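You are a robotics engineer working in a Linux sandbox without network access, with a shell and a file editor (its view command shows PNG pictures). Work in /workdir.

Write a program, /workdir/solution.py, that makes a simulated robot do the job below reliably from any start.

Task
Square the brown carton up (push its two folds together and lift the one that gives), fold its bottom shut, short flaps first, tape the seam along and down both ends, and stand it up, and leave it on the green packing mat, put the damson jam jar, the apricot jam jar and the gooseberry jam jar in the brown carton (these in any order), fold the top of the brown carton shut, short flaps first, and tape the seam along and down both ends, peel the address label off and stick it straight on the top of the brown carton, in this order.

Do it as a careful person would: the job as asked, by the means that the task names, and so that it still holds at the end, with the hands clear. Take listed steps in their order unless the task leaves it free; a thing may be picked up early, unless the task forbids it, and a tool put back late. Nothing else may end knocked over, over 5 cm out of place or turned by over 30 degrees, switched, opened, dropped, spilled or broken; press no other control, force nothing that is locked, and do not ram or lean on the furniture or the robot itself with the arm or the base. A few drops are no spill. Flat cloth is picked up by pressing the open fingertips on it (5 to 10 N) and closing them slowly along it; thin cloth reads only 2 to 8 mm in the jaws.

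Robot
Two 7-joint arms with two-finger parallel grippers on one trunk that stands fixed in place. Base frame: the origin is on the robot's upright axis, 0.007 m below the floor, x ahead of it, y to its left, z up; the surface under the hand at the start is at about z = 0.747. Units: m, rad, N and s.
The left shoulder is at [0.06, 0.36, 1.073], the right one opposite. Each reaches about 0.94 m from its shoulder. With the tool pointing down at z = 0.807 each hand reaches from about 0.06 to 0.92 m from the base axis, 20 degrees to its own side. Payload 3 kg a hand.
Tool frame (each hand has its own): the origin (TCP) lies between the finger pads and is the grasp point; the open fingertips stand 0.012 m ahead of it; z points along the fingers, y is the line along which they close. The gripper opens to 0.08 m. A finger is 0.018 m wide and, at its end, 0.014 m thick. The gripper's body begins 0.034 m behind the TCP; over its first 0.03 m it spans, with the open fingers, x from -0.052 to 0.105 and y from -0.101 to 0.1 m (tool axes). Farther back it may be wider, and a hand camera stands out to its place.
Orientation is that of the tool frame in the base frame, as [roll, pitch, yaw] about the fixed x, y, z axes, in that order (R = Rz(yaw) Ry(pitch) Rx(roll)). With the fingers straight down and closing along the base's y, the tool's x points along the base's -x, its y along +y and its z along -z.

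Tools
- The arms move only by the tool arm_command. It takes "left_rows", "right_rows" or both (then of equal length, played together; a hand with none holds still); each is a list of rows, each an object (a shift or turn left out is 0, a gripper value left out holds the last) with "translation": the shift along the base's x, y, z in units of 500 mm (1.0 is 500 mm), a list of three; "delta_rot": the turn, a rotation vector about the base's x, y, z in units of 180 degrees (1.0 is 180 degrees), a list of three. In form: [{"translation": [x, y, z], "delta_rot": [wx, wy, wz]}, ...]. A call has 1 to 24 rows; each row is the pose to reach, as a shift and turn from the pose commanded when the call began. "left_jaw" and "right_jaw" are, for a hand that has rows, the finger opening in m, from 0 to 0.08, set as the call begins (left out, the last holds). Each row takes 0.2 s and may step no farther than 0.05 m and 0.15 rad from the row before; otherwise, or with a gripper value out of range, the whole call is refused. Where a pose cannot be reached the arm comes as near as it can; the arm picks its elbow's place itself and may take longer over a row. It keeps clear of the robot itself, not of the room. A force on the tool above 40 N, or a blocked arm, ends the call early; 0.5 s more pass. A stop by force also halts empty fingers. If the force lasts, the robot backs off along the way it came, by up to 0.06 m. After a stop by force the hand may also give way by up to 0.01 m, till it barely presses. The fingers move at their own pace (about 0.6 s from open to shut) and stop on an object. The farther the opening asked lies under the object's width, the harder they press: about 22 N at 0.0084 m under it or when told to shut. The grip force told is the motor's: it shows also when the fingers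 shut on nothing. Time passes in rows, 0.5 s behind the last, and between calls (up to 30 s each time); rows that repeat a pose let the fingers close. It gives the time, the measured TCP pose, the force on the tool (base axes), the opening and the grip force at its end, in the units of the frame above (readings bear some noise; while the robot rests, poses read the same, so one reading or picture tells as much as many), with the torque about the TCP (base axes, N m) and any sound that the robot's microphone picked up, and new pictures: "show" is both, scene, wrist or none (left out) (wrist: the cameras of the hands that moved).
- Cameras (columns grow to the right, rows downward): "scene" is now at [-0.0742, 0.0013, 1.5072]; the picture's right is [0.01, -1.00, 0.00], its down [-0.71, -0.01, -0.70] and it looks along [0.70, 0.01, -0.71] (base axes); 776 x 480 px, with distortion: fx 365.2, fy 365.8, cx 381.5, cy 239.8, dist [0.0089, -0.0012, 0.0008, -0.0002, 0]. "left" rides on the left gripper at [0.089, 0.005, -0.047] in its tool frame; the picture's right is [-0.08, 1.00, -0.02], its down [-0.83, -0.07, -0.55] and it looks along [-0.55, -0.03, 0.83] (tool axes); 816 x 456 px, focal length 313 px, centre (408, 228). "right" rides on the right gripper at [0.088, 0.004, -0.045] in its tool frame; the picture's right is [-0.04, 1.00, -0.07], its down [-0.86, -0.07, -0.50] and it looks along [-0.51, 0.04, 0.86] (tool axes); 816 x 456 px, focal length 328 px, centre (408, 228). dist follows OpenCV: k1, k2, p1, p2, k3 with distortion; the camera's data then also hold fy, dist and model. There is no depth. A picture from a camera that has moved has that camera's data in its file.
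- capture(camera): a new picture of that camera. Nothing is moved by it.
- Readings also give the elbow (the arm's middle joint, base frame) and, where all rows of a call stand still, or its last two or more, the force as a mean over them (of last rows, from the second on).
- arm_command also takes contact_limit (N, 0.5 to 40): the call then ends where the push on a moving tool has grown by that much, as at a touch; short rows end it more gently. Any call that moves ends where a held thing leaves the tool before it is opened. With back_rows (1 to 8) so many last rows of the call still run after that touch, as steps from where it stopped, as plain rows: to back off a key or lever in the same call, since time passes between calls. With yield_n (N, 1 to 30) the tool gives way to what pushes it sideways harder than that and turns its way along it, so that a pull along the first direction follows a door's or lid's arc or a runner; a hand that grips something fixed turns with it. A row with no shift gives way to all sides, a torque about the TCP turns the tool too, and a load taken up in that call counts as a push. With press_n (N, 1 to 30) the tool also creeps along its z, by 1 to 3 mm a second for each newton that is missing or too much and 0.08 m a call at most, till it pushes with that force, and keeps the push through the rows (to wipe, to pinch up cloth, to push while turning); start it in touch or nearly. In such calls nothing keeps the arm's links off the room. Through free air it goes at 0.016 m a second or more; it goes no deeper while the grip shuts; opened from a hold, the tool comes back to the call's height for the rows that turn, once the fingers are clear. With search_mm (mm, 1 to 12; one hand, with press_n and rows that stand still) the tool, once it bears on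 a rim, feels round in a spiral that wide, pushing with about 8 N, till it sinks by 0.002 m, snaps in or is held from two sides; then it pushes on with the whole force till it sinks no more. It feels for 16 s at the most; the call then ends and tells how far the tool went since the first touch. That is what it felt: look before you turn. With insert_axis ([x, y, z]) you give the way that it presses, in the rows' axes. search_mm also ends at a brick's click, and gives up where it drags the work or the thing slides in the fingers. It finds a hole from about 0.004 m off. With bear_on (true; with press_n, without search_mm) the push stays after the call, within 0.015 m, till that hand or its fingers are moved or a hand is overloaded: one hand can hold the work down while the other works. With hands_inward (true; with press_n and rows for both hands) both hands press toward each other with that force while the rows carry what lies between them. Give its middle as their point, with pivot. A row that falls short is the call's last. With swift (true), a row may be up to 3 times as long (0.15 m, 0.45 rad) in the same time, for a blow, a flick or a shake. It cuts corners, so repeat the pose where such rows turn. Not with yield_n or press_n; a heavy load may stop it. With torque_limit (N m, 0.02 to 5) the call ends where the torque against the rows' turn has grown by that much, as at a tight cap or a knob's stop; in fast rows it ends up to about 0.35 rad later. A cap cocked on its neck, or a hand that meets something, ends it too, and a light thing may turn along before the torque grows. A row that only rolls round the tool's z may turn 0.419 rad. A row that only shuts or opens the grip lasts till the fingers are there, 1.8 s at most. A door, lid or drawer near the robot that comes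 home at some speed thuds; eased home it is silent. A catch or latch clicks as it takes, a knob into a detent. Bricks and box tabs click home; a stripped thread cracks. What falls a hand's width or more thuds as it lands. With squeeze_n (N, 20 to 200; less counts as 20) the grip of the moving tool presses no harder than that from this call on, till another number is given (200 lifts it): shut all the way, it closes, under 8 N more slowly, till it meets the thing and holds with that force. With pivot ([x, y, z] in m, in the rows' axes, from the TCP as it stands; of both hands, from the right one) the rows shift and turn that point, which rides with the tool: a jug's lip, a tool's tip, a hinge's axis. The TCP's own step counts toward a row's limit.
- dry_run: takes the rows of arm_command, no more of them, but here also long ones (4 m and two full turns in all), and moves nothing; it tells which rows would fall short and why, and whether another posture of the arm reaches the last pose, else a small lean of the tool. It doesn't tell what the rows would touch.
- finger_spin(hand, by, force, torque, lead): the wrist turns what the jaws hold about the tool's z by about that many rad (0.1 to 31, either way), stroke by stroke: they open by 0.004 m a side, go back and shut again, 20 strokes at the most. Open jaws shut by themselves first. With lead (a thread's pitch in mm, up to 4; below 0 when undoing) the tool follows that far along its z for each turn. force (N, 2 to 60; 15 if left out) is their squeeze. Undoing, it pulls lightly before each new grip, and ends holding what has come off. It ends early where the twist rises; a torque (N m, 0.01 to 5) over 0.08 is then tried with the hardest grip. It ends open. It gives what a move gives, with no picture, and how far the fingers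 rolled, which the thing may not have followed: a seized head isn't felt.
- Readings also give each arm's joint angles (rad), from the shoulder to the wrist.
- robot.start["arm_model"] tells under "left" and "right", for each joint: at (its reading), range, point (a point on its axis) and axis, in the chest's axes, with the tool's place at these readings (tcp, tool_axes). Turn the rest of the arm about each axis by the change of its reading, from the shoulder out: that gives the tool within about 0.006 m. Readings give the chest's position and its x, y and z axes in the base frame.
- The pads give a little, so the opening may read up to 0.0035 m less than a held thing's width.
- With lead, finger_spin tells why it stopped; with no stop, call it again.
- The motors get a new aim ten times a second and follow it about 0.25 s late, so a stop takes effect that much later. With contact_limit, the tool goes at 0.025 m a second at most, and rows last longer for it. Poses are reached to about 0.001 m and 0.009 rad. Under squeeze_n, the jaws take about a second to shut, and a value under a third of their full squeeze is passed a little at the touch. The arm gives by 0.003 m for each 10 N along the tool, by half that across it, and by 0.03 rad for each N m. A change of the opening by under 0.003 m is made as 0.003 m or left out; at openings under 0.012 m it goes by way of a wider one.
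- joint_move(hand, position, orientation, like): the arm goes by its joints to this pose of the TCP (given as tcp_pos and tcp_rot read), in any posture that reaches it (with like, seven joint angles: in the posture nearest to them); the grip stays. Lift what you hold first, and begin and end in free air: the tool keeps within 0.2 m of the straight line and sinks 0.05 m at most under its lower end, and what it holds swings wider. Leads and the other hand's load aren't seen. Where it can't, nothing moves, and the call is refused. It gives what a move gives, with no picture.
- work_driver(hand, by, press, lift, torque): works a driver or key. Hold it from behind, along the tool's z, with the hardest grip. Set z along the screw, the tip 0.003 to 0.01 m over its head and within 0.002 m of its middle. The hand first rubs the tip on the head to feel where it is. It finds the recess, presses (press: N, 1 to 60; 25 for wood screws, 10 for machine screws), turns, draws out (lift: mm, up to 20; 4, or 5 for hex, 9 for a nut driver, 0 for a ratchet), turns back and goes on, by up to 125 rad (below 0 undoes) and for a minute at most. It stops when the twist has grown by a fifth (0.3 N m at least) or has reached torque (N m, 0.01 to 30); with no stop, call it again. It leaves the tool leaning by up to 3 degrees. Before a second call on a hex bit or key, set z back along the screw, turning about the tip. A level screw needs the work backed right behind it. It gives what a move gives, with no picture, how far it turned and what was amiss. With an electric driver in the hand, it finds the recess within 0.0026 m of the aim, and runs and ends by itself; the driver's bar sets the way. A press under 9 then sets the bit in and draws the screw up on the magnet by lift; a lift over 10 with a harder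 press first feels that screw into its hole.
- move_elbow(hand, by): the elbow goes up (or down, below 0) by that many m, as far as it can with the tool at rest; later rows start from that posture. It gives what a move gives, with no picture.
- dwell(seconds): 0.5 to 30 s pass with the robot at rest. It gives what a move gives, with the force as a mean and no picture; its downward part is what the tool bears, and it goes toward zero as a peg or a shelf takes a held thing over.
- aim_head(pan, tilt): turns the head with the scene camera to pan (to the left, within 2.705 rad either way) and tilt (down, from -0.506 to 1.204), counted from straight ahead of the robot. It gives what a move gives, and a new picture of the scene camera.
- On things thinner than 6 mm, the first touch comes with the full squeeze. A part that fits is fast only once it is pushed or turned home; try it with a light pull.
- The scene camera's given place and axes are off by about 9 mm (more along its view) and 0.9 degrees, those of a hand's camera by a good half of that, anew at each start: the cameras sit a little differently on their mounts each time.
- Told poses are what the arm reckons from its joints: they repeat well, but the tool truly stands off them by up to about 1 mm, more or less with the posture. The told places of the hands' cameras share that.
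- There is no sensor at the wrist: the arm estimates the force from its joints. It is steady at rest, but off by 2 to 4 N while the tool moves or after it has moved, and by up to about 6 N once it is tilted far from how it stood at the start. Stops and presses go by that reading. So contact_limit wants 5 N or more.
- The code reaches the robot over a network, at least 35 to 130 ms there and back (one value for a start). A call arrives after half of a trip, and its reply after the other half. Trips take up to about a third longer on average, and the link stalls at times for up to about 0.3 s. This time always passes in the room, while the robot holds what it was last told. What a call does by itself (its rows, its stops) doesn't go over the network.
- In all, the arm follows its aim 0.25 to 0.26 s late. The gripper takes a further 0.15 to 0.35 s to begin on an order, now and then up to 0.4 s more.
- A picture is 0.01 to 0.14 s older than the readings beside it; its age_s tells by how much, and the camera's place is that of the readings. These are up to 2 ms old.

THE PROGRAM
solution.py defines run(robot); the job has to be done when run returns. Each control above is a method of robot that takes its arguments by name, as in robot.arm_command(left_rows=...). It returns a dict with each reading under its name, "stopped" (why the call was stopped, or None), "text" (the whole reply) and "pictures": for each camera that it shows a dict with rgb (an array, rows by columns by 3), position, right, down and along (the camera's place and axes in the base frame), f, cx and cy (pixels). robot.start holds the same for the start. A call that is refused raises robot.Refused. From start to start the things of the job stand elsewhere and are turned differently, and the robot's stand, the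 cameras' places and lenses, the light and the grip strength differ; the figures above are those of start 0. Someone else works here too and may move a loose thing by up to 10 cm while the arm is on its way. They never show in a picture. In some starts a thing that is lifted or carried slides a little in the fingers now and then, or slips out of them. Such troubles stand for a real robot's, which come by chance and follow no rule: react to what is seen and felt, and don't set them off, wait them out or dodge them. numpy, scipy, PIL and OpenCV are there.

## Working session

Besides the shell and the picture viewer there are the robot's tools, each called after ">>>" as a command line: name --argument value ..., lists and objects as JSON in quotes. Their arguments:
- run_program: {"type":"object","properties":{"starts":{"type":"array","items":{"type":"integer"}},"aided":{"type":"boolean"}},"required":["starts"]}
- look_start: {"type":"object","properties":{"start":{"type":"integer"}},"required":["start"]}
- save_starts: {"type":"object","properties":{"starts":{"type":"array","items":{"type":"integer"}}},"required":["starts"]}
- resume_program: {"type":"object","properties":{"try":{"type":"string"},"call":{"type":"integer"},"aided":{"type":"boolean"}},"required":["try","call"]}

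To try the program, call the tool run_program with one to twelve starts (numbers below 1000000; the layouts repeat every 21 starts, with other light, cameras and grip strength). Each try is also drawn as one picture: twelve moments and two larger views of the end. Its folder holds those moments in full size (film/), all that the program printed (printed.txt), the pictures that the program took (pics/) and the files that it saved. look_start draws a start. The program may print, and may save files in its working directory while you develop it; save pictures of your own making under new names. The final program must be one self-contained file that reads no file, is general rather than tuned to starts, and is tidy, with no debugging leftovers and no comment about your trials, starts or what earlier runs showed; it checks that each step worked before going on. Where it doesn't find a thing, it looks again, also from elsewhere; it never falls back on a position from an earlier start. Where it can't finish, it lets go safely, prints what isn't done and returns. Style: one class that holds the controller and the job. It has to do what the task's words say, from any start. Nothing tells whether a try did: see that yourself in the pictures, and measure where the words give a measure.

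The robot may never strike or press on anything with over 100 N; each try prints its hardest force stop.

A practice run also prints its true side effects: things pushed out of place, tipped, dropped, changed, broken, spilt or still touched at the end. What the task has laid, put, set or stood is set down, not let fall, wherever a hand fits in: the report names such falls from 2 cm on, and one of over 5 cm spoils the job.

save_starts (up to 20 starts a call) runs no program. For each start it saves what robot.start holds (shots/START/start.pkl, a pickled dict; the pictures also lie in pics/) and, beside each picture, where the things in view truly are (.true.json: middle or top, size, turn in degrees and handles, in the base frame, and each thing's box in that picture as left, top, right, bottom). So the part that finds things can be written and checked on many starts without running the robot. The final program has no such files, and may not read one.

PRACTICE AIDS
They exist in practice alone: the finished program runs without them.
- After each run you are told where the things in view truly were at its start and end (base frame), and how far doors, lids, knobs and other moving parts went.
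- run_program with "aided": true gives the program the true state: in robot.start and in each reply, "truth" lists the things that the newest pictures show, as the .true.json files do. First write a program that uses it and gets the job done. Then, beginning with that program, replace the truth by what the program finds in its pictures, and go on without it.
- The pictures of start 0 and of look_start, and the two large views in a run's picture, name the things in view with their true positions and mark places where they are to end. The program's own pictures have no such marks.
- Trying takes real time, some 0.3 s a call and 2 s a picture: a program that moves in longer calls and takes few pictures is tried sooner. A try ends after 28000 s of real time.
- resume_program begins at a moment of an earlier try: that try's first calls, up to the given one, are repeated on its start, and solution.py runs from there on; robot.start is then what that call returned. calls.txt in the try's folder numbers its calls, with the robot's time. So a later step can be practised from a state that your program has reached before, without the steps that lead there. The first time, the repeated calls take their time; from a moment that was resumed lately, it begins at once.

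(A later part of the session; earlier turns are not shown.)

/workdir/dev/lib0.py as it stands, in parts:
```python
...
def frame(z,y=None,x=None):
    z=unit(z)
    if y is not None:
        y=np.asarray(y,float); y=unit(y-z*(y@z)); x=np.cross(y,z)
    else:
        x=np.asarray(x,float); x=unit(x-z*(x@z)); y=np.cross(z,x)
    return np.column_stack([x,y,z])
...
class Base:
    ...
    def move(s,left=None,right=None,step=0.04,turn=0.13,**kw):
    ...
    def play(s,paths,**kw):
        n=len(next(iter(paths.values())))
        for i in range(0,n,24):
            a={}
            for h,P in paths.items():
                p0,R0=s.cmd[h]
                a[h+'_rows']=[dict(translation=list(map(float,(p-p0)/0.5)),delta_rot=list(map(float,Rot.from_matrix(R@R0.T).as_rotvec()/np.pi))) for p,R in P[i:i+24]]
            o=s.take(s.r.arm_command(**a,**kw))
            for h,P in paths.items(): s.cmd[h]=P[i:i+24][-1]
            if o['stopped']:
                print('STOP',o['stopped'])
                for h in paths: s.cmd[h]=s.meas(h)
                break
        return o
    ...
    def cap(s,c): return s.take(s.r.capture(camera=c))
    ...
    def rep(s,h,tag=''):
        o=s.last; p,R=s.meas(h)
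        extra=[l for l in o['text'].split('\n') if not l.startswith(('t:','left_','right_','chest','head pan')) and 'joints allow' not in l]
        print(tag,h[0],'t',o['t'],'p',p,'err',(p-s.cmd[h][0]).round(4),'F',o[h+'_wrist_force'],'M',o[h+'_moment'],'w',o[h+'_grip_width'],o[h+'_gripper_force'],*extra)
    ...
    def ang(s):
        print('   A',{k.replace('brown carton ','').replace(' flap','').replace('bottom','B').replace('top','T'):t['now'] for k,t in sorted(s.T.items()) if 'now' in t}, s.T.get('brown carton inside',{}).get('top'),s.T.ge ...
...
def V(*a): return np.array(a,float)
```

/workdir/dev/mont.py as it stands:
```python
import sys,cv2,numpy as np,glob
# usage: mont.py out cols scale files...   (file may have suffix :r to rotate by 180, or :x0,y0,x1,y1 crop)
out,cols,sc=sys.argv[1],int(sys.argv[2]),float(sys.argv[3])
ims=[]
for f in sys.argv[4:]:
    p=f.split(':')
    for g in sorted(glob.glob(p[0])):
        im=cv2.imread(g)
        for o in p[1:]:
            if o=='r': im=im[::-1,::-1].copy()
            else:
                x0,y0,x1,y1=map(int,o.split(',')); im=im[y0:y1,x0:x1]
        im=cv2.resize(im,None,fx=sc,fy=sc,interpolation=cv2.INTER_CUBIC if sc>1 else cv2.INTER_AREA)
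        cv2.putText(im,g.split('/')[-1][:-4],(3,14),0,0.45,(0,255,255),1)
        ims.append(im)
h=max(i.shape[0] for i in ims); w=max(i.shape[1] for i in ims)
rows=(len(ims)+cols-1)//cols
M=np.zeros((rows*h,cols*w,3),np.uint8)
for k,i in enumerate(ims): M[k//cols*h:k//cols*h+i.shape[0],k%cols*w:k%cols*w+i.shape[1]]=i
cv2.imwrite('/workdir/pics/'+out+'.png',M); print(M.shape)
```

```bash
cd /workdir; ls runs; ls runs/*11/pics | grep png
```

```text
003_start4
004_start11
000_left.png
000_right.png
000_scene.png
002_right.png
007_right.png
010_right.png
014_right.png
019_left.png
021_left.png
024_left.png
026_left.png
027_scene.png
```

```bash
cd /workdir; P=runs/004_start11/pics; python3 dev/mont.py m 2 1 $P/002_right.png $P/007_right.png $P/019_left.png $P/021_left.png  $P/024_left.png $P/026_left.png
```

```text
(1368, 1632, 3)
```

View /workdir/pics/m.png

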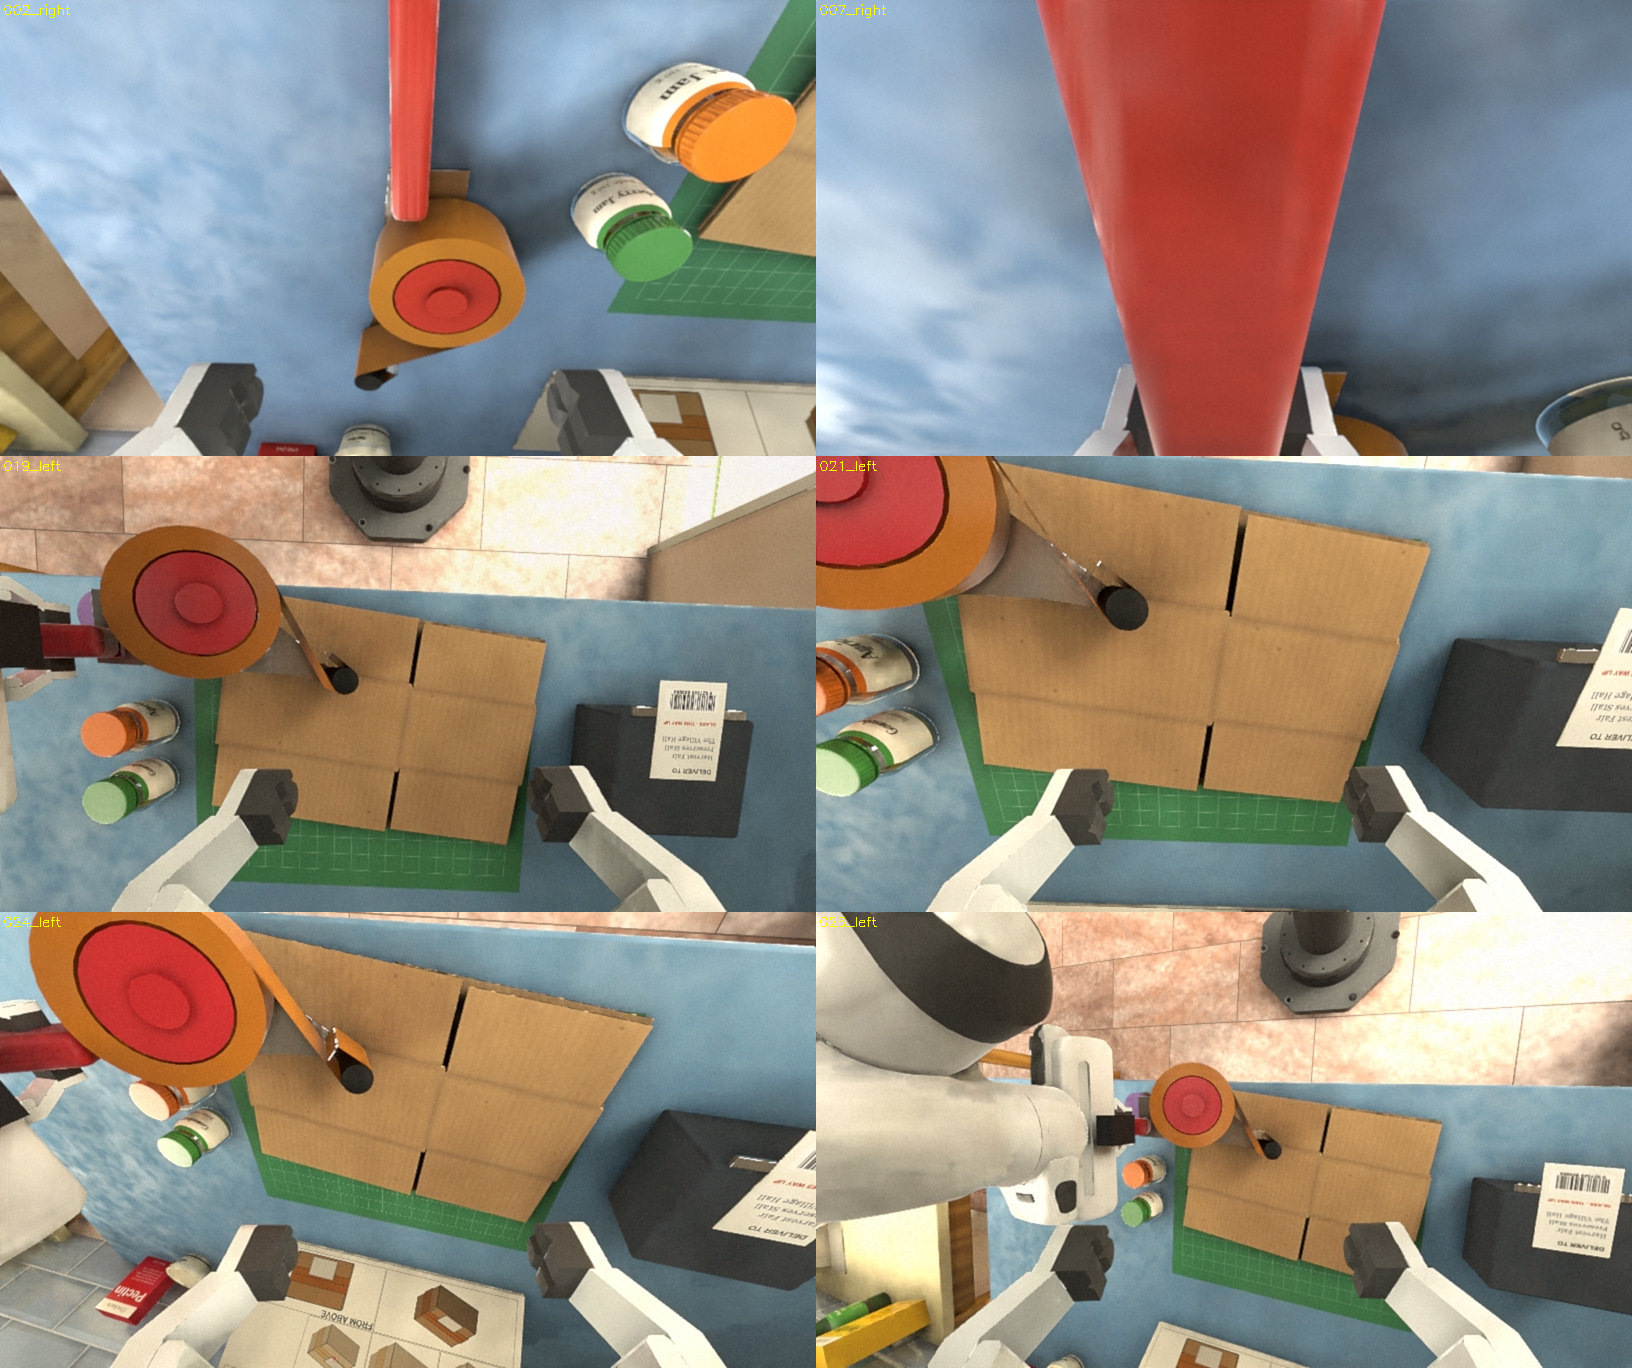

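```bash
cd /workdir; cat > dev/vt.py <<'EOF'
import numpy as np, cv2, json
np.set_printoptions(precision=4, suppress=True, linewidth=200)
def load(f):
    f=f[:-4] if f.endswith('.png') else f
    p=json.load(open(f+'.json'))
    for k in('position','right','down','along'): p[k]=np.array(p[k])
    p['rgb']=cv2.imread(f+'.png')[:,:,::-1].copy(); return p
def proj(p,P):
    d=np.asarray(P,float)-p['position']; z=d@p['along']; x=d@p['right']/z; y=d@p['down']/z
    if 'dist' in p:
        k1,k2,p1,p2,k3=p['dist']; r=x*x+y*y; g=1+k1*r+k2*r*r+k3*r**3
        x,y=x*g+2*p1*x*y+p2*(r+2*x*x),y*g+p1*(r+2*y*y)+2*p2*x*y
    return np.stack([p['cx']+p['f']*x,p['cy']+p.get('fy',p['f'])*y],-1)
def ray(p,u,v): return p['along']+p['right']*(u-p['cx'])/p['f']+p['down']*(v-p['cy'])/p.get('fy',p['f'])
def onz(p,u,v,z):
    d=ray(p,u,v); return p['position']+d*(z-p['position'][2])/d[2]
def rect(p,o,ex,ey,xr,yr,res,grid=0.01):
    xs=np.arange(xr[0],xr[1],res); ys=np.arange(yr[1],yr[0],-res)
    P=np.array(o)+xs[None,:,None]*np.array(ex)+ys[:,None,None]*np.array(ey)
    uv=proj(p,P).astype(np.float32)
    im=cv2.remap(p['rgb'],uv[...,0]-0.5,uv[...,1]-0.5,cv2.INTER_CUBIC)[:,:,::-1].copy()
    if grid:
        for x in np.arange(np.ceil(xr[0]/grid),xr[1]/grid):
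            for y in np.arange(np.ceil(yr[0]/grid),yr[1]/grid):
                c=(int(round((x*grid-xr[0])/res)),int(round((yr[1]-y*grid)/res)))
                cv2.circle(im,c,2 if x%5==0 and y%5==0 else 1,(0,255,0) if x%5==0 and y%5==0 else (255,255,255),-1)
                if x%5==0 and y%5==0: cv2.putText(im,'%d,%d'%(round(x*grid*1000),round(y*grid*1000)),(c[0]+3,c[1]-3),0,0.35,(0,255,0))
    return im
EOF
python3 - <<'EOF'
import sys; sys.path.insert(0,'/workdir/dev')
from vt import *
ims=[]
for f,c,y,zt in[('runs/003_start4/pics/005_right',(0.786,-0.381),-49,0.743),('runs/004_start11/pics/002_right',(0.765,-0.396),0,0.737)]:
    p=load('/workdir/'+f); a=np.radians(y)
    ims.append(rect(p,[*c,zt+0.053],[np.cos(a),np.sin(a),0],[-np.sin(a),np.cos(a),0],(-0.17,0.18),(-0.075,0.075),0.00025))
cv2.imwrite('/workdir/pics/m.png',np.vstack(ims))
EOF
```

```text
(no output)
```

View /workdir/pics/m.png

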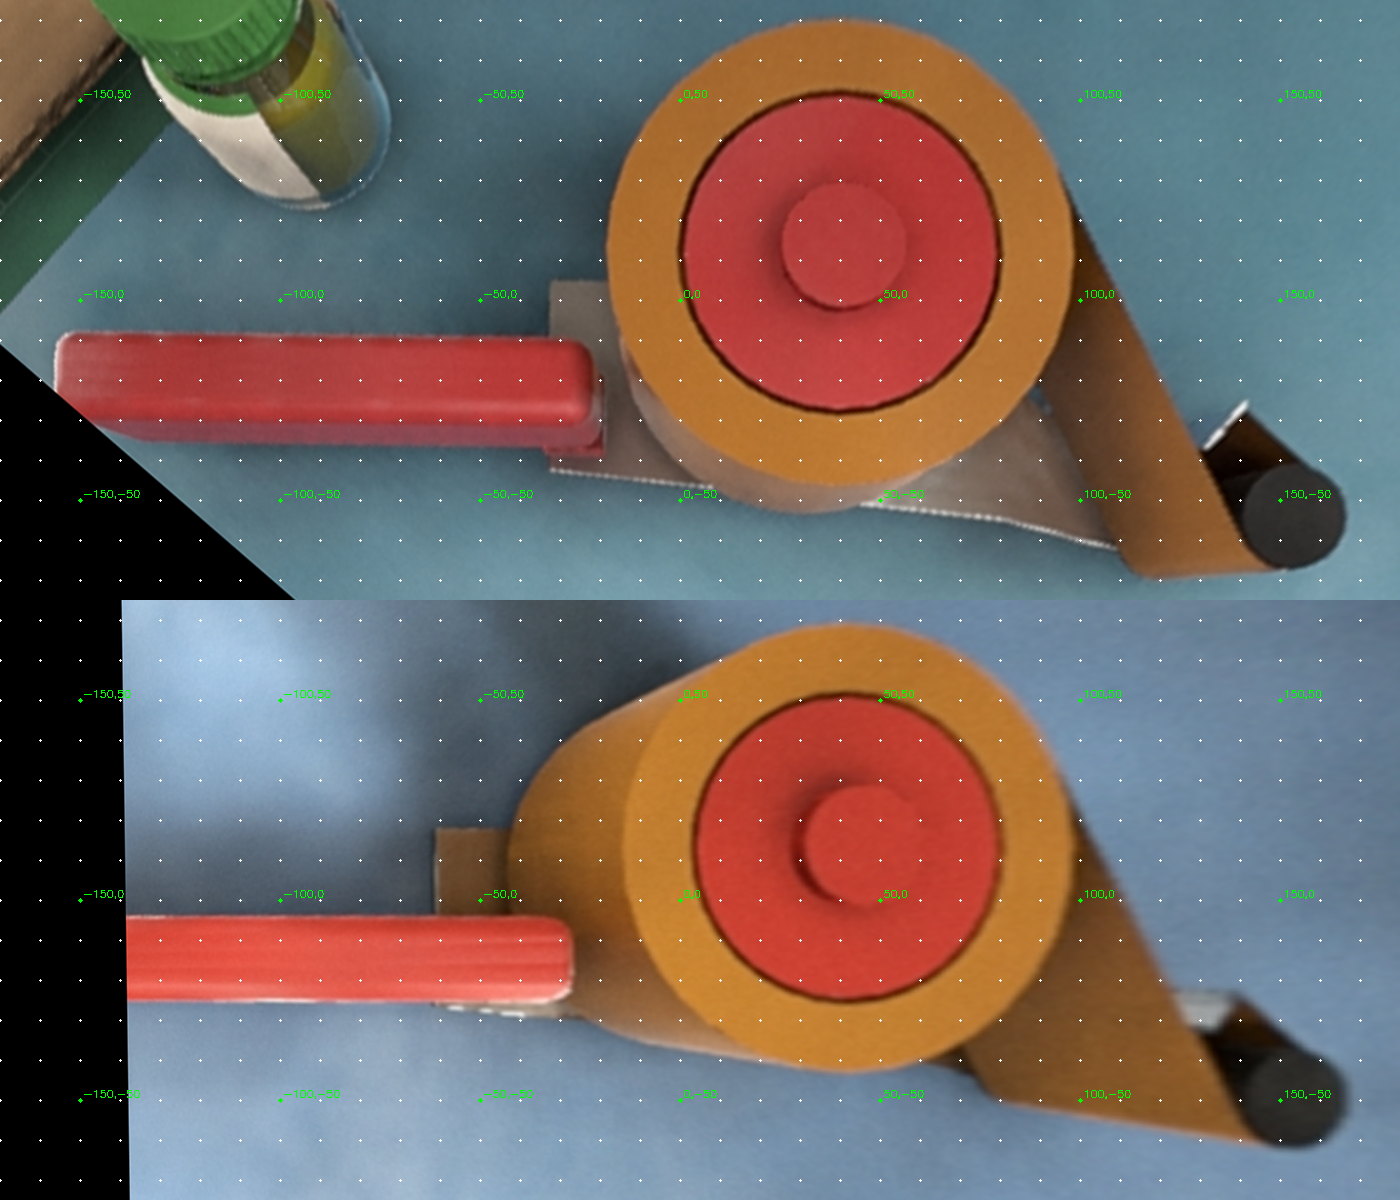

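```bash
cd /workdir; python3 - <<'EOF'
s=open('dev/lib0.py').read()
s=s.replace("""            if o['stopped']:
                print('STOP',o['stopped'])""","""            if o['stopped'] or 'out of reach' in o['text']:
                print('STOP',o['stopped'],[l for l in o['text'].split('\\n') if 'reach' in l])""")
open('dev/lib0.py','w').write(s)
EOF
cat > dev/e3.py <<'EOF'
def run(robot):
    s=Base(robot)
    c=s.T['brown carton']; yaw=(c['yaw']+90)*D; a=V(np.cos(yaw),np.sin(yaw),0); l=np.cross(Z,a)
    O=V(*c['centre'][:2],c['foot_top_z'][0])
    def P(x,y,z): return O+a*x+l*y+Z*z
    def tip(pt,R,off): return (pt-R@V(*off),R)
    def RL(t): return frame(-Z*np.cos(t)-l*np.sin(t),x=l)
    def RR(t): return frame(-Z*np.cos(t)+l*np.sin(t),x=-l)
    C=(-0.009,0,0.012)
    def look(tag):
        s.rep('left',tag); s.rep('right'); s.cap('scene'); s.ang()
    s.move(left=tip(P(0,0.115,0.15),RL(0),C),right=tip(P(0,-0.255,0.15),RR(0),C),left_jaw=0.05,right_jaw=0.05)
    s.move(left=tip(P(0,0.115,0.002),RL(0),C),right=tip(P(0,-0.255,0.002),RR(0),C),step=0.02); look('down')
    s.cap('left'); s.cap('right')
    s.move(left=tip(P(0,0.101,0.002),RL(0),C),right=tip(P(0,-0.243,0.002),RR(0),C),step=0.005); look('touch')
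    s.move(right=tip(P(0,-0.240,0.002),RR(0),C),step=0.005); look('push')
    s.cap('left'); s.cap('right')
    def arc(t0,t1):
        Rr=[];Ll=[]
        for t in np.arange(t0+2.5,t1+0.1,2.5)*D:
            Rr.append(tip(P(0,-0.1-0.14*np.cos(t),0.002+0.14*np.sin(t)-0.02*min(1,t/1.2)),RR(0),C))
            Ll.append(tip(P(0,0.101,0.002),RL(0),C))
        s.play(dict(left=Ll,right=Rr)); look('arc%d'%t1)
    arc(0,10); s.cap('right'); arc(10,30); s.cap('right'); arc(30,55);  s.cap('left')
EOF
cat dev/lib0.py dev/e3.py > solution.py
```

```text
(no output)
```

>>> run_program --starts '[23]' --aided true

```text
start 23: the program ran to its end; ended at 15 s after 20 calls; force stops 1, the hardest at 72 N; side effects: jam label feed is still touched; picture: runs/005_start23/film.png
truly, at the start (base frame, m): brown carton middle [0.718, -0.063, 0.746], turned -87.0 degrees; green packing mat top [0.755, -0.143, 0.745], turned -95.0 degrees; damson jam jar middle [0.612, -0.372, 0.777], turned 48.0 degrees; brown carton inside top [0.676, -0.064, 0.818], turned -87.0 degrees; apricot jam jar middle [0.726, -0.4, 0.777], turned -106.0 degrees; gooseberry jam jar middle [0.841, -0.422, 0.777], turned 93.0 degrees; address label middle [0.702, 0.202, 0.82], turned -94.0 degrees; brown carton right bottom flap middle [0.646, -0.236, 0.749], turned to -0.0 degrees (shut 90.0, open 0.0); brown carton back bottom flap middle [0.641, -0.206, 0.755], turned to 0.0 degrees (shut 90.0, open 0.0); brown carton left bottom flap middle [0.637, -0.036, 0.753], turned to 0.0 degrees (shut 90.0, open 0.0); label feeder middle [0.741, 0.199, 0.782], turned -94.0 degrees; brown carton front bottom flap middle [0.634, -0.066, 0.746], turned to 0.0 degrees (shut 90.0, open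 0.0); brown carton left wall middle [0.716, -0.032, 0.753], turned to 2.0 degrees (shut 90.0, open 0.0); brown carton back wall middle [0.724, -0.202, 0.755], turned to 178.0 degrees (shut 90.0, open 0.0)
truly, at the end (base frame, m): brown carton middle [0.718, -0.063, 0.746], turned -87.0 degrees; green packing mat top [0.755, -0.143, 0.745], turned -95.0 degrees; damson jam jar middle [0.612, -0.372, 0.777], turned 48.0 degrees; brown carton inside top [0.676, -0.064, 0.818], turned -87.0 degrees; apricot jam jar middle [0.726, -0.4, 0.777], turned -106.0 degrees; gooseberry jam jar middle [0.841, -0.422, 0.777], turned 93.0 degrees; address label middle [0.702, 0.202, 0.82], turned -94.0 degrees; brown carton left wall middle [0.716, -0.032, 0.753], turned to 2.0 degrees (shut 90.0, open 0.0); brown carton right wall middle [0.726, -0.233, 0.749], turned to 2.0 degrees (shut 90.0, open 0.0); brown carton back wall middle [0.724, -0.202, 0.755], turned to 178.0 degrees (shut 90.0, open 0.0); brown carton left top flap middle [0.796, -0.029, 0.753], turned to 0.0 degrees (shut 90.0, open 0.0); brown carton left bottom flap middle [0.637, -0.036, 0.753], turned to 0.0 degrees (shut 90.0, open 0.0); brown carton right top flap middle [0.805, -0.229, 0.749], turned to -0.0 degrees (shut 90.0, open 0.0); brown carton right bottom flap middle [0.646, -0.236, 0.749], turned to -0.0 degrees (shut 90.0, open 0.0); brown carton back top flap middle [0.808, -0.198, 0.755], turned to 0.0 degrees (shut 90.0, open 0.0); brown carton front top flap middle [0.802, -0.059, 0.746], turned to 0.0 degrees (shut 90.0, open 0.0)
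truly, parts that move: brown carton right bottom flap turns from 90 (shut) to 0 (open) degrees: -0 at the start, -0 to -0 on the way, -0 at the end; brown carton back bottom flap turns from 90 (shut) to 0 (open) degrees: 0 at the start, 0 to 0 on the way, 0 at the end; brown carton left bottom flap turns from 90 (shut) to 0 (open) degrees: 0 at the start, 0 to 0 on the way, 0 at the end; brown carton front bottom flap turns from 90 (shut) to 0 (open) degrees: 0 at the start, 0 to 0 on the way, 0 at the end; brown carton left wall turns from 90 (shut) to 0 (open) degrees: 2 at the start, 2 to 2 on the way, 2 at the end; brown carton back wall turns from 90 (shut) to 0 (open) degrees: 178 at the start, 178 to 178 on the way, 178 at the end; brown carton left top flap turns from 90 (shut) to 0 (open) degrees: 0 at the start, 0 to 0 on the way, 0 at the end; brown carton back top flap turns from 90 (shut) to 0 (open) degrees: 0 at the start, 0 to 0 on the way, 0 at the end
 7.0 p [ 0.7313 -0.3158  0.7593] err [ 0.0001 -0.0011  0.0003] F [0.1, 1.5, 1.1] M [-0.52, -0.16, 0.1] w 0.05 0.1 stops so far: 1, the hardest at 72 N
   A {'back B': 0.0, 'back T': 0.0, 'back wall': 178.0, 'front B': 0.0, 'front T': 0.0, 'left B': 0.0, 'left T': 0.0, 'left wall': 2.0, 'right B': -0.0, 'right T': -0.0, 'right wall': 2.0} [0.676, -0.064, 0.818] -87.0
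push l t 7.8 p [0.7142 0.0514 0.7677] err [0.002  0.0046 0.0087] F [-7.9, 11.1, 15.2] M [0.8, -0.18, 0.29] w 0.05 0.0 stops so far: 1, the hardest at 72 N
 r t 7.8 p [ 0.7307 -0.3124  0.759 ] err [-0.0003 -0.0007  0.    ] F [-1.1, 0.2, 0.8] M [-0.14, -0.3, 0.13] w 0.05 0.0 stops so far: 1, the hardest at 72 N
   A {'back B': 0.0, 'back T': 0.0, 'back wall': 178.0, 'front B': 0.0, 'front T': 0.0, 'left B': 0.0, 'left T': 0.0, 'left wall': 2.0, 'right B': -0.0, 'right T': -0.0, 'right wall': 2.0} [0.676, -0.064, 0.818] -87.0
arc10 l t 9.3 p [0.7142 0.0514 0.7677] err [0.002  0.0046 0.0087] F [-7.3, 10.9, 14.3] M [0.73, -0.18, 0.27] w 0.05 0.0 stops so far: 1, the hardest at 72 N
 r t 9.3 p [ 0.7297 -0.3105  0.7808] err [-0.0012 -0.001   0.0004] F [-0.8, -0.3, -0.1] M [-0.16, -0.23, 0.04] w 0.05 0.1 stops so far: 1, the hardest at 72 N
   A {'back B': 0.0, 'back T': 0.0, 'back wall': 178.0, 'front B': 0.0, 'front T': 0.0, 'left B': 0.0, 'left T': 0.0, 'left wall': 2.0, 'right B': -0.0, 'right T': -0.0, 'right wall': 2.0} [0.676, -0.064, 0.818] -87.0
arc30 l t 12.4 p [0.7142 0.0513 0.7677] err [0.002  0.0045 0.0087] F [-8.3, 11.5, 15.6] M [0.79, -0.21, 0.3] w 0.05 0.1 stops so far: 1, the hardest at 72 N
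 r t 12.4 p [ 0.7296 -0.2944  0.8201] err [-0.0005 -0.0015 -0.0002] F [0.4, -0.5, -0.3] M [-0.23, -0.07, 0.16] w 0.05 0.0 stops so far: 1, the hardest at 72 N
   A {'back B': 0.0, 'back T': 0.0, 'back wall': 178.0, 'front B': 0.0, 'front T': 0.0, 'left B': 0.0, 'left T': 0.0, 'left wall': 2.0, 'right B': -0.0, 'right T': -0.0, 'right wall': 2.0} [0.676, -0.064, 0.818] -87.0
arc55 l t 15.1 p [0.7142 0.0513 0.7677] err [0.002  0.0045 0.0087] F [-7.5, 10.4, 14.6] M [0.78, -0.18, 0.29] w 0.05 0.0 stops so far: 1, the hardest at 72 N
 r t 15.1 p [ 0.727  -0.2534  0.8575] err [-0.0009 -0.0014 -0.0002] F [-0.1, -0.4, 1.5] M [-0.31, -0.1, 0.38] w 0.05 0.0 stops so far: 1, the hardest at 72 N
   A {'back B': 0.0, 'back T': 0.0, 'back wall': 178.0, 'front B': 0.0, 'front T': 0.0, 'left B': 0.0, 'left T': 0.0, 'left wall': 2.0, 'right B': -0.0, 'right T': -0.0, 'right wall': 2.0} [0.676, -0.064, 0.818] -87.0
```

```bash
cd /workdir; R=$(ls -d runs/* | tail -1); head -c 2500 $R/printed.txt; python3 dev/mont.py m 3 0.6 "$R/pics/0*[1-9]*_left.png" "$R/pics/0*[1-9]*_right.png" $(ls $R/pics/*scene.png | tail -2)
```

```text
STOP stopped in row 8 (left hand): the force on the tool passed its limit at 72 N (the readings are from after the stop); the commanded pose is now the measured one []
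down l t 5.5 p [0.712  0.0615 0.7707] err [0. 0. 0.] F [-4.0, -0.2, -0.1] M [0.0, -0.42, -0.04] w 0.05 0.1 stops so far: 1, the hardest at 72 N stopped in row 8 (left hand): the force on the tool passed its limit at 72 N (the readings are from after the stop); the commanded pose is now the measured one
 r t 5.5 p [ 0.7324 -0.326   0.7694] err [0. 0. 0.] F [-0.4, 1.3, 0.2] M [-0.36, -0.12, 0.23] w 0.05 0.1 stops so far: 1, the hardest at 72 N stopped in row 8 (left hand): the force on the tool passed its limit at 72 N (the readings are from after the stop); the commanded pose is now the measured one
   A {'back B': 0.0, 'back T': 0.0, 'back wall': 178.0, 'front B': 0.0, 'front T': 0.0, 'left B': 0.0, 'left T': 0.0, 'left wall': 2.0, 'right B': -0.0} [0.676, -0.064, 0.818] -87.0
touch l t 7.0 p [0.7142 0.0513 0.7678] err [0.002  0.0045 0.0088] F [-8.1, 11.0, 15.9] M [0.86, -0.17, 0.29] w 0.05 0.1 stops so far: 1, the hardest at 72 N
 r t 7.0 p [ 0.7313 -0.3158  0.7593] err [ 0.0001 -0.0011  0.0003] F [0.1, 1.5, 1.1] M [-0.52, -0.16, 0.1] w 0.05 0.1 stops so far: 1, the hardest at 72 N
   A {'back B': 0.0, 'back T': 0.0, 'back wall': 178.0, 'front B': 0.0, 'front T': 0.0, 'left B': 0.0, 'left T': 0.0, 'left wall': 2.0, 'right B': -0.0, 'right T': -0.0, 'right wall': 2.0} [0.676, -0.064, 0.818] -87.0
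push l t 7.8 p [0.7142 0.0514 0.7677] err [0.002  0.0046 0.0087] F [-7.9, 11.1, 15.2] M [0.8, -0.18, 0.29] w 0.05 0.0 stops so far: 1, the hardest at 72 N
 r t 7.8 p [ 0.7307 -0.3124  0.759 ] err [-0.0003 -0.0007  0.    ] F [-1.1, 0.2, 0.8] M [-0.14, -0.3, 0.13] w 0.05 0.0 stops so far: 1, the hardest at 72 N
   A {'back B': 0.0, 'back T': 0.0, 'back wall': 178.0, 'front B': 0.0, 'front T': 0.0, 'left B': 0.0, 'left T': 0.0, 'left wall': 2.0, 'right B': -0.0, 'right T': -0.0, 'right wall': 2.0} [0.676, -0.064, 0.818] -87.0
arc10 l t 9.3 p [0.7142 0.0514 0.7677] err [0.002  0.0046 0.0087] F [-7.3, 10.9, 14.3] M [0.73, -0.18, 0.27] w 0.05 0.0 stops so far: 1, the hardest at 72 N
 r t 9.3 p [ 0.7297 -0.3105  0.7808] err [-0.0012 -0.001   0.0004] F [-0.8, -0.3, -0.1] M [-0.16, -0.23, 0.04] w 0.05 0.1 stops so far: 1, the hardest at 72 N
   A {'back B': 0.0, 'back T': 0.0, 'back wall': 178.0, 'front B': 0.0, 'front T': 0.0, 'left B': 0.0, 'left T': 0.0, 'left wall': 2.0, 'right B': -0.0, 'right T': -0.0,(864, 1470, 3)
```

View /workdir/pics/m.png

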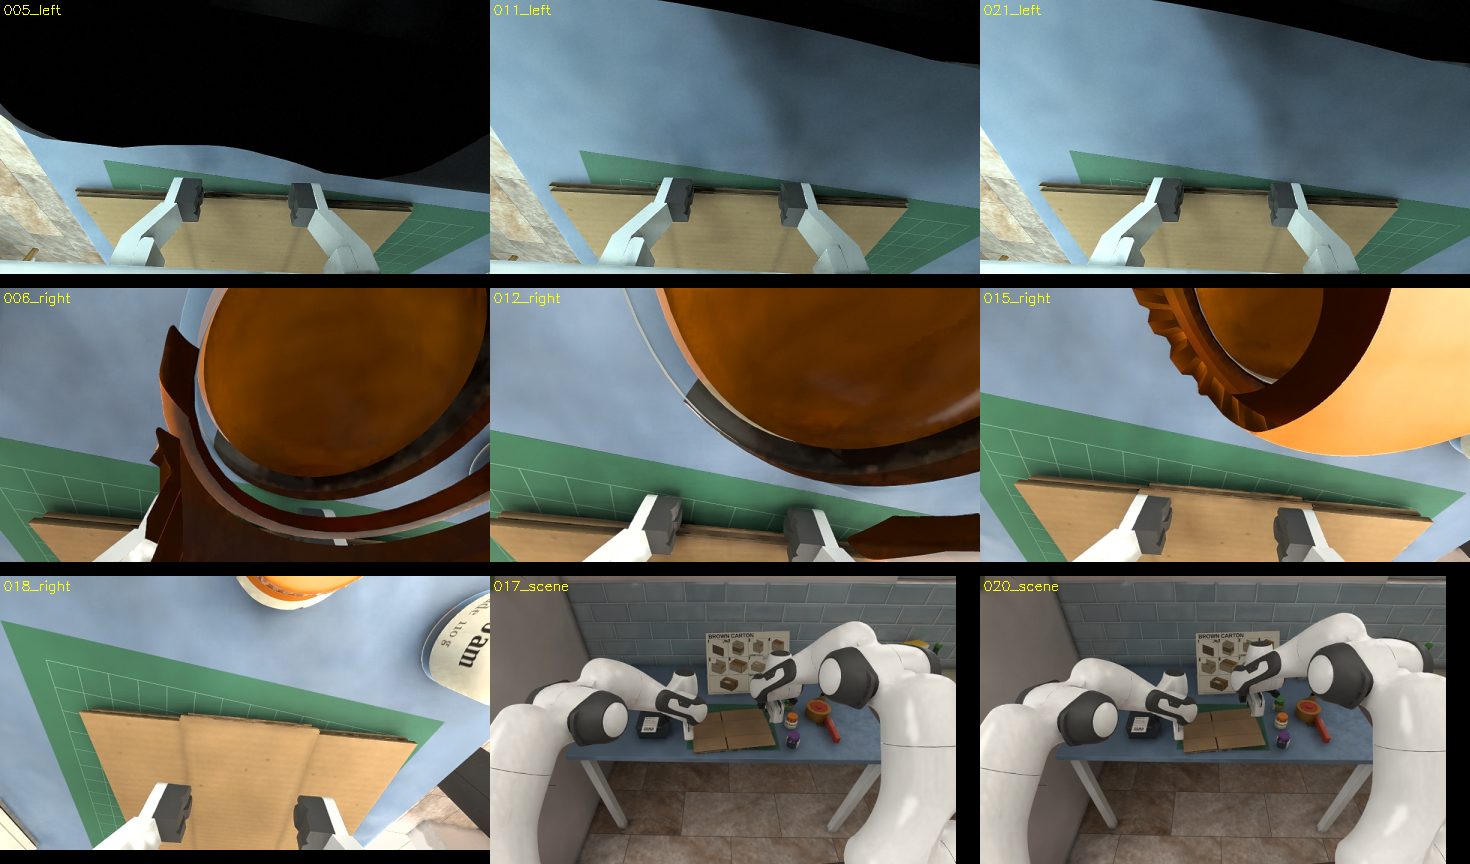

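```bash
cd /workdir; cat > dev/lib1.py <<'EOF'
import numpy as np, cv2, json, pickle
from scipy.spatial.transform import Rotation as Rot
np.set_printoptions(precision=4, suppress=True, linewidth=200)
def unit(v):
    v=np.asarray(v,float); return v/np.linalg.norm(v)
def rv(axis,a): return Rot.from_rotvec(unit(axis)*a).as_matrix()
def frame(z,y=None,x=None):
    z=unit(z)
    if y is not None:
        y=np.asarray(y,float); y=unit(y-z*(y@z)); x=np.cross(y,z)
    else:
        x=np.asarray(x,float); x=unit(x-z*(x@z)); y=np.cross(z,x)
    return np.column_stack([x,y,z])
X,Y,Z=np.eye(3)
D=np.pi/180
def down(yaw): return frame(-Z,y=[-np.sin(yaw),np.cos(yaw),0])
def V(*a): return np.array(a,float)
def tip(pt,R,off): return (pt-R@V(*off),R)
def rod(a,t):
    K=np.array([[0,-a[2],a[1]],[a[2],0,-a[0]],[-a[1],a[0],0]]); return np.eye(3)+np.sin(t)*K+(1-np.cos(t))*K@K
class Kin:
    def __init__(s,st):
        s.m={h:{k:np.array(v) for k,v in m.items()} for h,m in st['arm_model'].items()}; s.c=np.array(st['chest position'])
    def fk(s,h,q):
        m=s.m[h]; R=np.eye(3); t=s.c.copy(); P=[];A=[]
        for i in range(7):
            P.append(R@m['point'][i]+t); A.append(R@m['axis'][i])
            Ri=rod(unit(m['axis'][i]),q[i]-m['at'][i]); t=t+R@(m['point'][i]-Ri@m['point'][i]); R=R@Ri
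        return R@m['tcp']+t,R@m['tool_axes'].T,np.array(P),np.array(A)
    def ik(s,h,p,R,q0,it=80):
        lo,hi=s.m[h]['range'].T; q=np.array(q0,float)
        for k in range(it):
            pp,RR,P,A=s.fk(h,q); e=np.r_[p-pp,0.3*Rot.from_matrix(R@RR.T).as_rotvec()]
            J=np.vstack([np.cross(A,pp-P).T,0.3*A.T]); Ji=J.T@np.linalg.inv(J@J.T+1e-4*np.eye(6))
            g=np.clip(lo+0.5-q,0,None)-np.clip(q-hi+0.5,0,None); g[:3]+=2*np.cross(A[:3],P[3]-P[:3])[:,2]; g[2]-=0.1*q[2]
            dq=Ji@e+(0.5 if k<it-10 else 0)*(g-Ji@J@g); dq*=min(1,0.4/np.abs(dq).max()); q=np.clip(q+dq,lo+0.03,hi-0.03)
        return q,np.linalg.norm(e)
    def best(s,h,p,R):
        lo,hi=s.m[h]['range'].T; out=[]
        for q5 in(0,-1.5,1.5):
            for q7 in(-2.3,0.7):
                q,e=s.ik(h,p,R,[0.4,0.5,0,1.6,q5,1.0,q7])
                if e<1e-3: out.append((min(np.minimum(q-lo,hi-q).min(),0.6)+s.fk(h,q)[2][3][2]-0.05*abs(q[4]),q))
        return max(out,key=lambda x:x[0])[1] if out else None
LOG=open('log.txt','w')
def log(*a): print(*a,file=LOG,flush=True)
class Base:
    def __init__(s,robot,model=None):
        s.r=robot; s.last=robot.start
        if 'left_tcp_pos' not in s.last: s.last=robot.dwell(seconds=0.5)
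        s.cmd={h:s.meas(h) for h in('left','right')}
        s.T={}; s.fresh=set(); s.n=0; s.mounts={}; s.hist=[]
        s.take(robot.start); s.n=0
        s.k=Kin(robot.start if 'arm_model' in robot.start else MODEL)
    def take(s,o):
        s.n+=1
        if 'left_tcp_pos' in o: s.last=o
        tr=o.get('truth')
        if tr:
            for t in tr: s.T[t['name']]=t; s.fresh.add(t['name'])
        for h,pic in o.get('pictures',{}).items():
            if h!='scene' and h not in s.mounts:
                p0,R0=s.meas(h); C=R0.T@np.column_stack([pic['right'],pic['down'],pic['along']])
                s.mounts[h]=(R0.T@(pic['position']-p0),Rot.from_matrix(C).as_matrix())
        with open('hist.pkl','ab') as f: pickle.dump({k:v for k,v in o.items() if k!='pictures'},f)
        return o
    def meas(s,h):
        return np.array(s.last[h+'_tcp_pos']),Rot.from_euler('xyz',s.last[h+'_tcp_rot']).as_matrix()
    def move(s,left=None,right=None,step=0.04,turn=0.13,**kw):
        return s.via(left=[left] if left else None,right=[right] if right else None,step=step,turn=turn,**kw)
    def via(s,left=None,right=None,step=0.04,turn=0.13,**kw):
        goals={h:[s.cmd[h]]+list(g) for h,g in(('left',left),('right',right)) if g is not None}
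        paths={h:[] for h in goals}
        for i in range(1,len(next(iter(goals.values())))):
            n=1
            for h,g in goals.items():
                n=max(n,int(np.ceil(np.linalg.norm(g[i][0]-g[i-1][0])/step)),int(np.ceil(Rot.from_matrix(g[i][1]@g[i-1][1].T).magnitude()/turn)))
            for h,g in goals.items():
                (p0,R0),(p,R)=g[i-1],g[i]; w=Rot.from_matrix(R@R0.T).as_rotvec()
                paths[h]+=[(p0+(np.asarray(p)-p0)*k/n,Rot.from_rotvec(w*k/n).as_matrix()@R0) for k in range(1,n+1)]
        return s.play(paths,**kw)
    def play(s,paths,**kw):
        n=len(next(iter(paths.values())))
        for i in range(0,n,24):
            a={}
            for h,P in paths.items():
                p0,R0=s.cmd[h]
                a[h+'_rows']=[dict(translation=list(map(float,(p-p0)/0.5)),delta_rot=list(map(float,Rot.from_matrix(R@R0.T).as_rotvec()/np.pi))) for p,R in P[i:i+24]]
            s.fresh=set()
            o=s.take(s.r.arm_command(**a,**kw))
            if not kw.get('show'): s.fresh=set()
            for h,P in paths.items(): s.cmd[h]=P[i:i+24][-1]
            ex=s.extra(o)
            if ex: log('  !',s.n,*ex)
            if o['stopped'] or 'out of reach' in o['text']:
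                for h in paths: s.cmd[h]=s.meas(h)
                break
        return o
    def extra(s,o): return [l for l in o['text'].split('\n') if not l.startswith(('t:','left_','right_','chest','head pan','stops so far')) and 'joints allow' not in l]
    def jm(s,h,p,R,like=None):
        q=like if like is not None else s.k.best(h,p,R)
        kw={} if q is None else dict(like=list(map(float,q)))
        o=s.take(s.r.joint_move(hand=h,position=list(map(float,p)),orientation=list(map(float,Rot.from_matrix(R).as_euler('xyz'))),**kw))
        log('  jm',h,None if q is None else np.round(q,2),np.round(o[h+'_joint angles'],2),*s.extra(o))
        s.cmd[h]=(np.array(p),R); return o
    def cap(s,*cs):
        for c in cs: o=s.take(s.r.capture(camera=c))
        return o
    def campose(s,h,pos,tgt,up):
        if h not in s.mounts: s.cap(h)
        c,C=s.mounts[h]
        W=frame(np.array(tgt)-np.array(pos),y=-np.array(up,float))
        R=W@C.T
        return np.array(pos)-R@c,R
    def hold(s,h,n=3,**kw): return s.play({h:[s.cmd[h]]*n},**kw)
    def jaw(s,h,w,n=1,**kw): return s.play({h:[s.cmd[h]]*n},**{h+'_jaw':w},**kw)
    def by(s,h,d,**kw): return s.move(**{h:(s.cmd[h][0]+d,s.cmd[h][1])},**kw)
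    def rep(s,h,tag=''):
        o=s.last; p,R=s.meas(h)
        log(s.n,tag,h[0],p.round(3),'e',((p-s.cmd[h][0])*1000).round(1),'F',o[h+'_wrist_force'],'w',o[h+'_grip_width'],o[h+'_gripper_force'])
    def tr(s,*names):
        for n in names:
            for k,t in s.T.items():
                if n in k: log('   T','' if k in s.fresh else 'OLD',{a:b for a,b in t.items() if a not in('box','moves','shut_open','size')})
    def ang(s,tag=''):
        log(s.n,tag,'A',' '.join('%s=%d'%(''.join(w[0] for w in k.replace('brown carton ','').replace(' flap','').split()),t['now']) for k,t in sorted(s.T.items()) if 'now' in t and k in s.fresh), s.T.get('brown carton inside',{}).get('top'),s.T.get('brown carton inside',{}).get('yaw'))
EOF
python3 - <<'EOF'
import pickle
d=pickle.load(open('/workdir/shots/0/start.pkl','rb'))
open('/workdir/dev/lib1.py','a').write('MODEL='+repr({k:d[k] for k in('arm_model','chest position')})+'\n')
EOF
cat > dev/e3.py <<'EOF'
def run(robot):
    s=Base(robot); zt=s.T['green packing mat']['top'][2]
    s.move(left=(V(0.55,0.3,1.0),down(0)))
    for n,to in(('apricot',(0.53,-0.66)),('gooseberry',(0.60,-0.66)),('damson',(0.67,-0.66))):
        c=V(*s.T[n+' jam jar']['centre']); g=V(c[0],c[1],zt+0.056); t=V(*to,zt+0.0565); R=down(0)
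        s.via(right=[(g+0.1*Z,R),(g,R)],right_jaw=0.08); s.jaw('right',0,squeeze_n=200); s.rep('right',n)
        s.via(right=[(g+0.09*Z,R),(t+0.09*Z,R),(t+0.01*Z,R)]); s.hold('right'); s.rep('right',n); s.move(right=(t,R),step=0.005); s.jaw('right',0.08); s.by('right',0.1*Z)
    c=s.T['brown carton']; yaw=(c['yaw']+90)*D; a=V(np.cos(yaw),np.sin(yaw),0); l=np.cross(Z,a)
    O=V(*c['centre'][:2],zt)
    # drag
    m=O-0.07*l
    s.move(right=(m+0.1*Z,down(yaw))); s.move(right=(m+0.03*Z,down(yaw)))
    s.move(right=(m+0.012*Z,down(yaw)),step=0.003,contact_limit=6); s.rep('right','press'); s.hold('right'); s.rep('right')
    s.by('right',-0.002*Z); s.hold('right'); s.rep('right')
    p=s.cmd['right'][0]
    s.move(right=(V(0.66,-0.11,p[2]),down(0)),step=0.01); s.rep('right','dragged'); s.by('right',0.2*Z); s.cap('right'); s.ang()
    c=s.T['brown carton inside']; yaw=(c['yaw']+90)*D; a=V(np.cos(yaw),np.sin(yaw),0); l=np.cross(Z,a)
    O=V(*c['top'][:2],zt)+0.042*a
    def P(x,y,z): return O+a*x+l*y+Z*z
    def RL(t): return frame(-Z*np.cos(t)-l*np.sin(t),x=l)
    def RR(t): return frame(-Z*np.cos(t)+l*np.sin(t),x=-l)
    C=(-0.009,0,0.012)
    def look(tag):
        s.rep('left',tag); s.rep('right'); s.cap('scene'); s.ang()
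    s.jm('right',*tip(P(0,-0.255,0.15),RR(0),C)); s.jm('left',*tip(P(0,0.115,0.15),RL(0),C))
    s.move(left=tip(P(0,0.115,0.001),RL(0),C),right=tip(P(0,-0.255,0.001),RR(0),C),step=0.02,left_jaw=0.05,right_jaw=0.05); look('down')
    s.move(left=tip(P(0,0.101,0.001),RL(0),C),right=tip(P(0,-0.243,0.001),RR(0),C),step=0.005); look('touch')
    s.move(right=tip(P(0,-0.238,0.001),RR(0),C),step=0.005); look('push')
    s.cap('left'); s.cap('right')
    def arc(t0,t1):
        Rr=[];Ll=[]
        for t in np.arange(t0+2.5,t1+0.1,2.5)*D:
            Rr.append(tip(P(0,-0.098-0.14*np.cos(t),0.001+0.14*np.sin(t)-0.02*min(1,t/1.2)),RR(0),C))
        s.play(dict(right=Rr)); look('arc%d'%t1)
    arc(0,10); s.cap('right'); arc(10,30); s.cap('right'); arc(30,55);  s.cap('left')
EOF
cat > dev/go.sh <<'EOF'
#!/bin/bash
cd /workdir; cat dev/lib1.py "$@" > solution.py; python3 -m py_compile solution.py; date
EOF
cat > dev/see.sh <<'EOF'
#!/bin/bash
# see.sh [scale] [cols] : log and the hand pictures of the last run
cd /workdir; R=$(ls -d runs/* | tail -1); echo $R; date; cat $R/log.txt | cut -c1-260; grep -A12 Traceback $R/printed.txt
python3 dev/mont.py m ${2:-3} ${1:-0.6} $(ls $R/pics/*.png | grep -v /000_ | grep -E "${3:-left|right}") $(ls $R/pics/*scene.png | tail -1)
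EOF
chmod +x dev/*.sh; dev/go.sh dev/e3.py
```

```text
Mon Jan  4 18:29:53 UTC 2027
```

>>> run_program --starts '[21]' --aided true

```text
start 21: the program ran to its end; ended at 77 s after 50 calls; force stops 0; side effects: the hand isn't clear of jam carton; picture: runs/006_start21/film.png
truly, at the start (base frame, m): brown carton middle [0.743, -0.018, 0.749], turned -99.0 degrees; green packing mat top [0.713, -0.044, 0.747], turned -95.0 degrees; damson jam jar middle [0.518, -0.104, 0.779], turned 65.0 degrees; brown carton inside top [0.701, -0.011, 0.82], turned -99.0 degrees; apricot jam jar middle [0.553, -0.331, 0.779], turned 151.0 degrees; gooseberry jam jar middle [0.771, -0.297, 0.779], turned -94.0 degrees; address label middle [0.778, 0.288, 0.822], turned -85.0 degrees; brown carton left bottom flap middle [0.669, 0.025, 0.755], turned to 0.0 degrees (shut 90.0, open 0.0); brown carton right bottom flap middle [0.636, -0.173, 0.751], turned to -0.0 degrees (shut 90.0, open 0.0); label feeder middle [0.818, 0.292, 0.784], turned -85.0 degrees; brown carton back bottom flap middle [0.637, -0.142, 0.757], turned to 0.0 degrees (shut 90.0, open 0.0); brown carton front bottom flap middle [0.66, -0.004, 0.749], turned to 0.0 degrees (shut 90.0, open 0.0); brown carton right wall middle [0.715, -0.186, 0.751], turned to 2.0 degrees (shut 90.0, open 0.0); brown carton left wall middle [0.748, 0.012, 0.755], turned to 2.0 degrees (shut 90.0, open 0.0); brown carton back wall middle [0.72, -0.156, 0.757], turned to 178.0 degrees (shut 90.0, open 0.0); red tape gun middle [0.828, -0.441, 0.776], turned -13.0 degrees
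truly, at the end (base frame, m): brown carton middle [0.677, -0.033, 0.749], turned -93.0 degrees; green packing mat top [0.713, -0.044, 0.747], turned -95.0 degrees; damson jam jar middle [0.671, -0.659, 0.779], turned 65.0 degrees; brown carton inside top [0.635, -0.03, 0.82], turned -93.0 degrees; apricot jam jar middle [0.53, -0.66, 0.779], turned 151.0 degrees; gooseberry jam jar middle [0.6, -0.66, 0.779], turned -94.0 degrees; address label middle [0.778, 0.288, 0.822], turned -85.0 degrees; brown carton left wall middle [0.679, -0.003, 0.755], turned to 2.0 degrees (shut 90.0, open 0.0); brown carton right wall middle [0.668, -0.203, 0.751], turned to 2.0 degrees (shut 90.0, open 0.0); brown carton back wall middle [0.67, -0.172, 0.757], turned to 178.0 degrees (shut 90.0, open 0.0); brown carton left top flap middle [0.759, -0.007, 0.755], turned to 0.0 degrees (shut 90.0, open 0.0); brown carton left bottom flap middle [0.599, 0.002, 0.755], turned to 0.0 degrees (shut 90.0, open 0.0); brown carton right top flap middle [0.748, -0.207, 0.751], turned to -0.0 degrees (shut 90.0, open 0.0); brown carton right bottom flap middle [0.588, -0.198, 0.751], turned to -0.0 degrees (shut 90.0, open 0.0); brown carton front top flap middle [0.761, -0.037, 0.749], turned to 0.0 degrees (shut 90.0, open 0.0); brown carton front bottom flap middle [0.594, -0.028, 0.749], turned to 0.0 degrees (shut 90.0, open 0.0)
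truly, parts that move: brown carton left bottom flap turns from 90 (shut) to 0 (open) degrees: 0 at the start, 0 to 0 on the way, 0 at the end; brown carton right bottom flap turns from 90 (shut) to 0 (open) degrees: -0 at the start, -0 to -0 on the way, -0 at the end; brown carton back bottom flap turns from 90 (shut) to 0 (open) degrees: 0 at the start, 0 to 0 on the way, 0 at the end; brown carton front bottom flap turns from 90 (shut) to 0 (open) degrees: 0 at the start, 0 to 0 on the way, 0 at the end; brown carton right wall turns from 90 (shut) to 0 (open) degrees: 2 at the start, 2 to 2 on the way, 2 at the end; brown carton left wall turns from 90 (shut) to 0 (open) degrees: 2 at the start, 2 to 2 on the way, 2 at the end; brown carton back wall turns from 90 (shut) to 0 (open) degrees: 178 at the start, 178 to 178 on the way, 178 at the end; brown carton back top flap turns from 90 (shut) to 0 (open) degrees: 0 at the start, 0 to 0 on the way, 0 at the end
```

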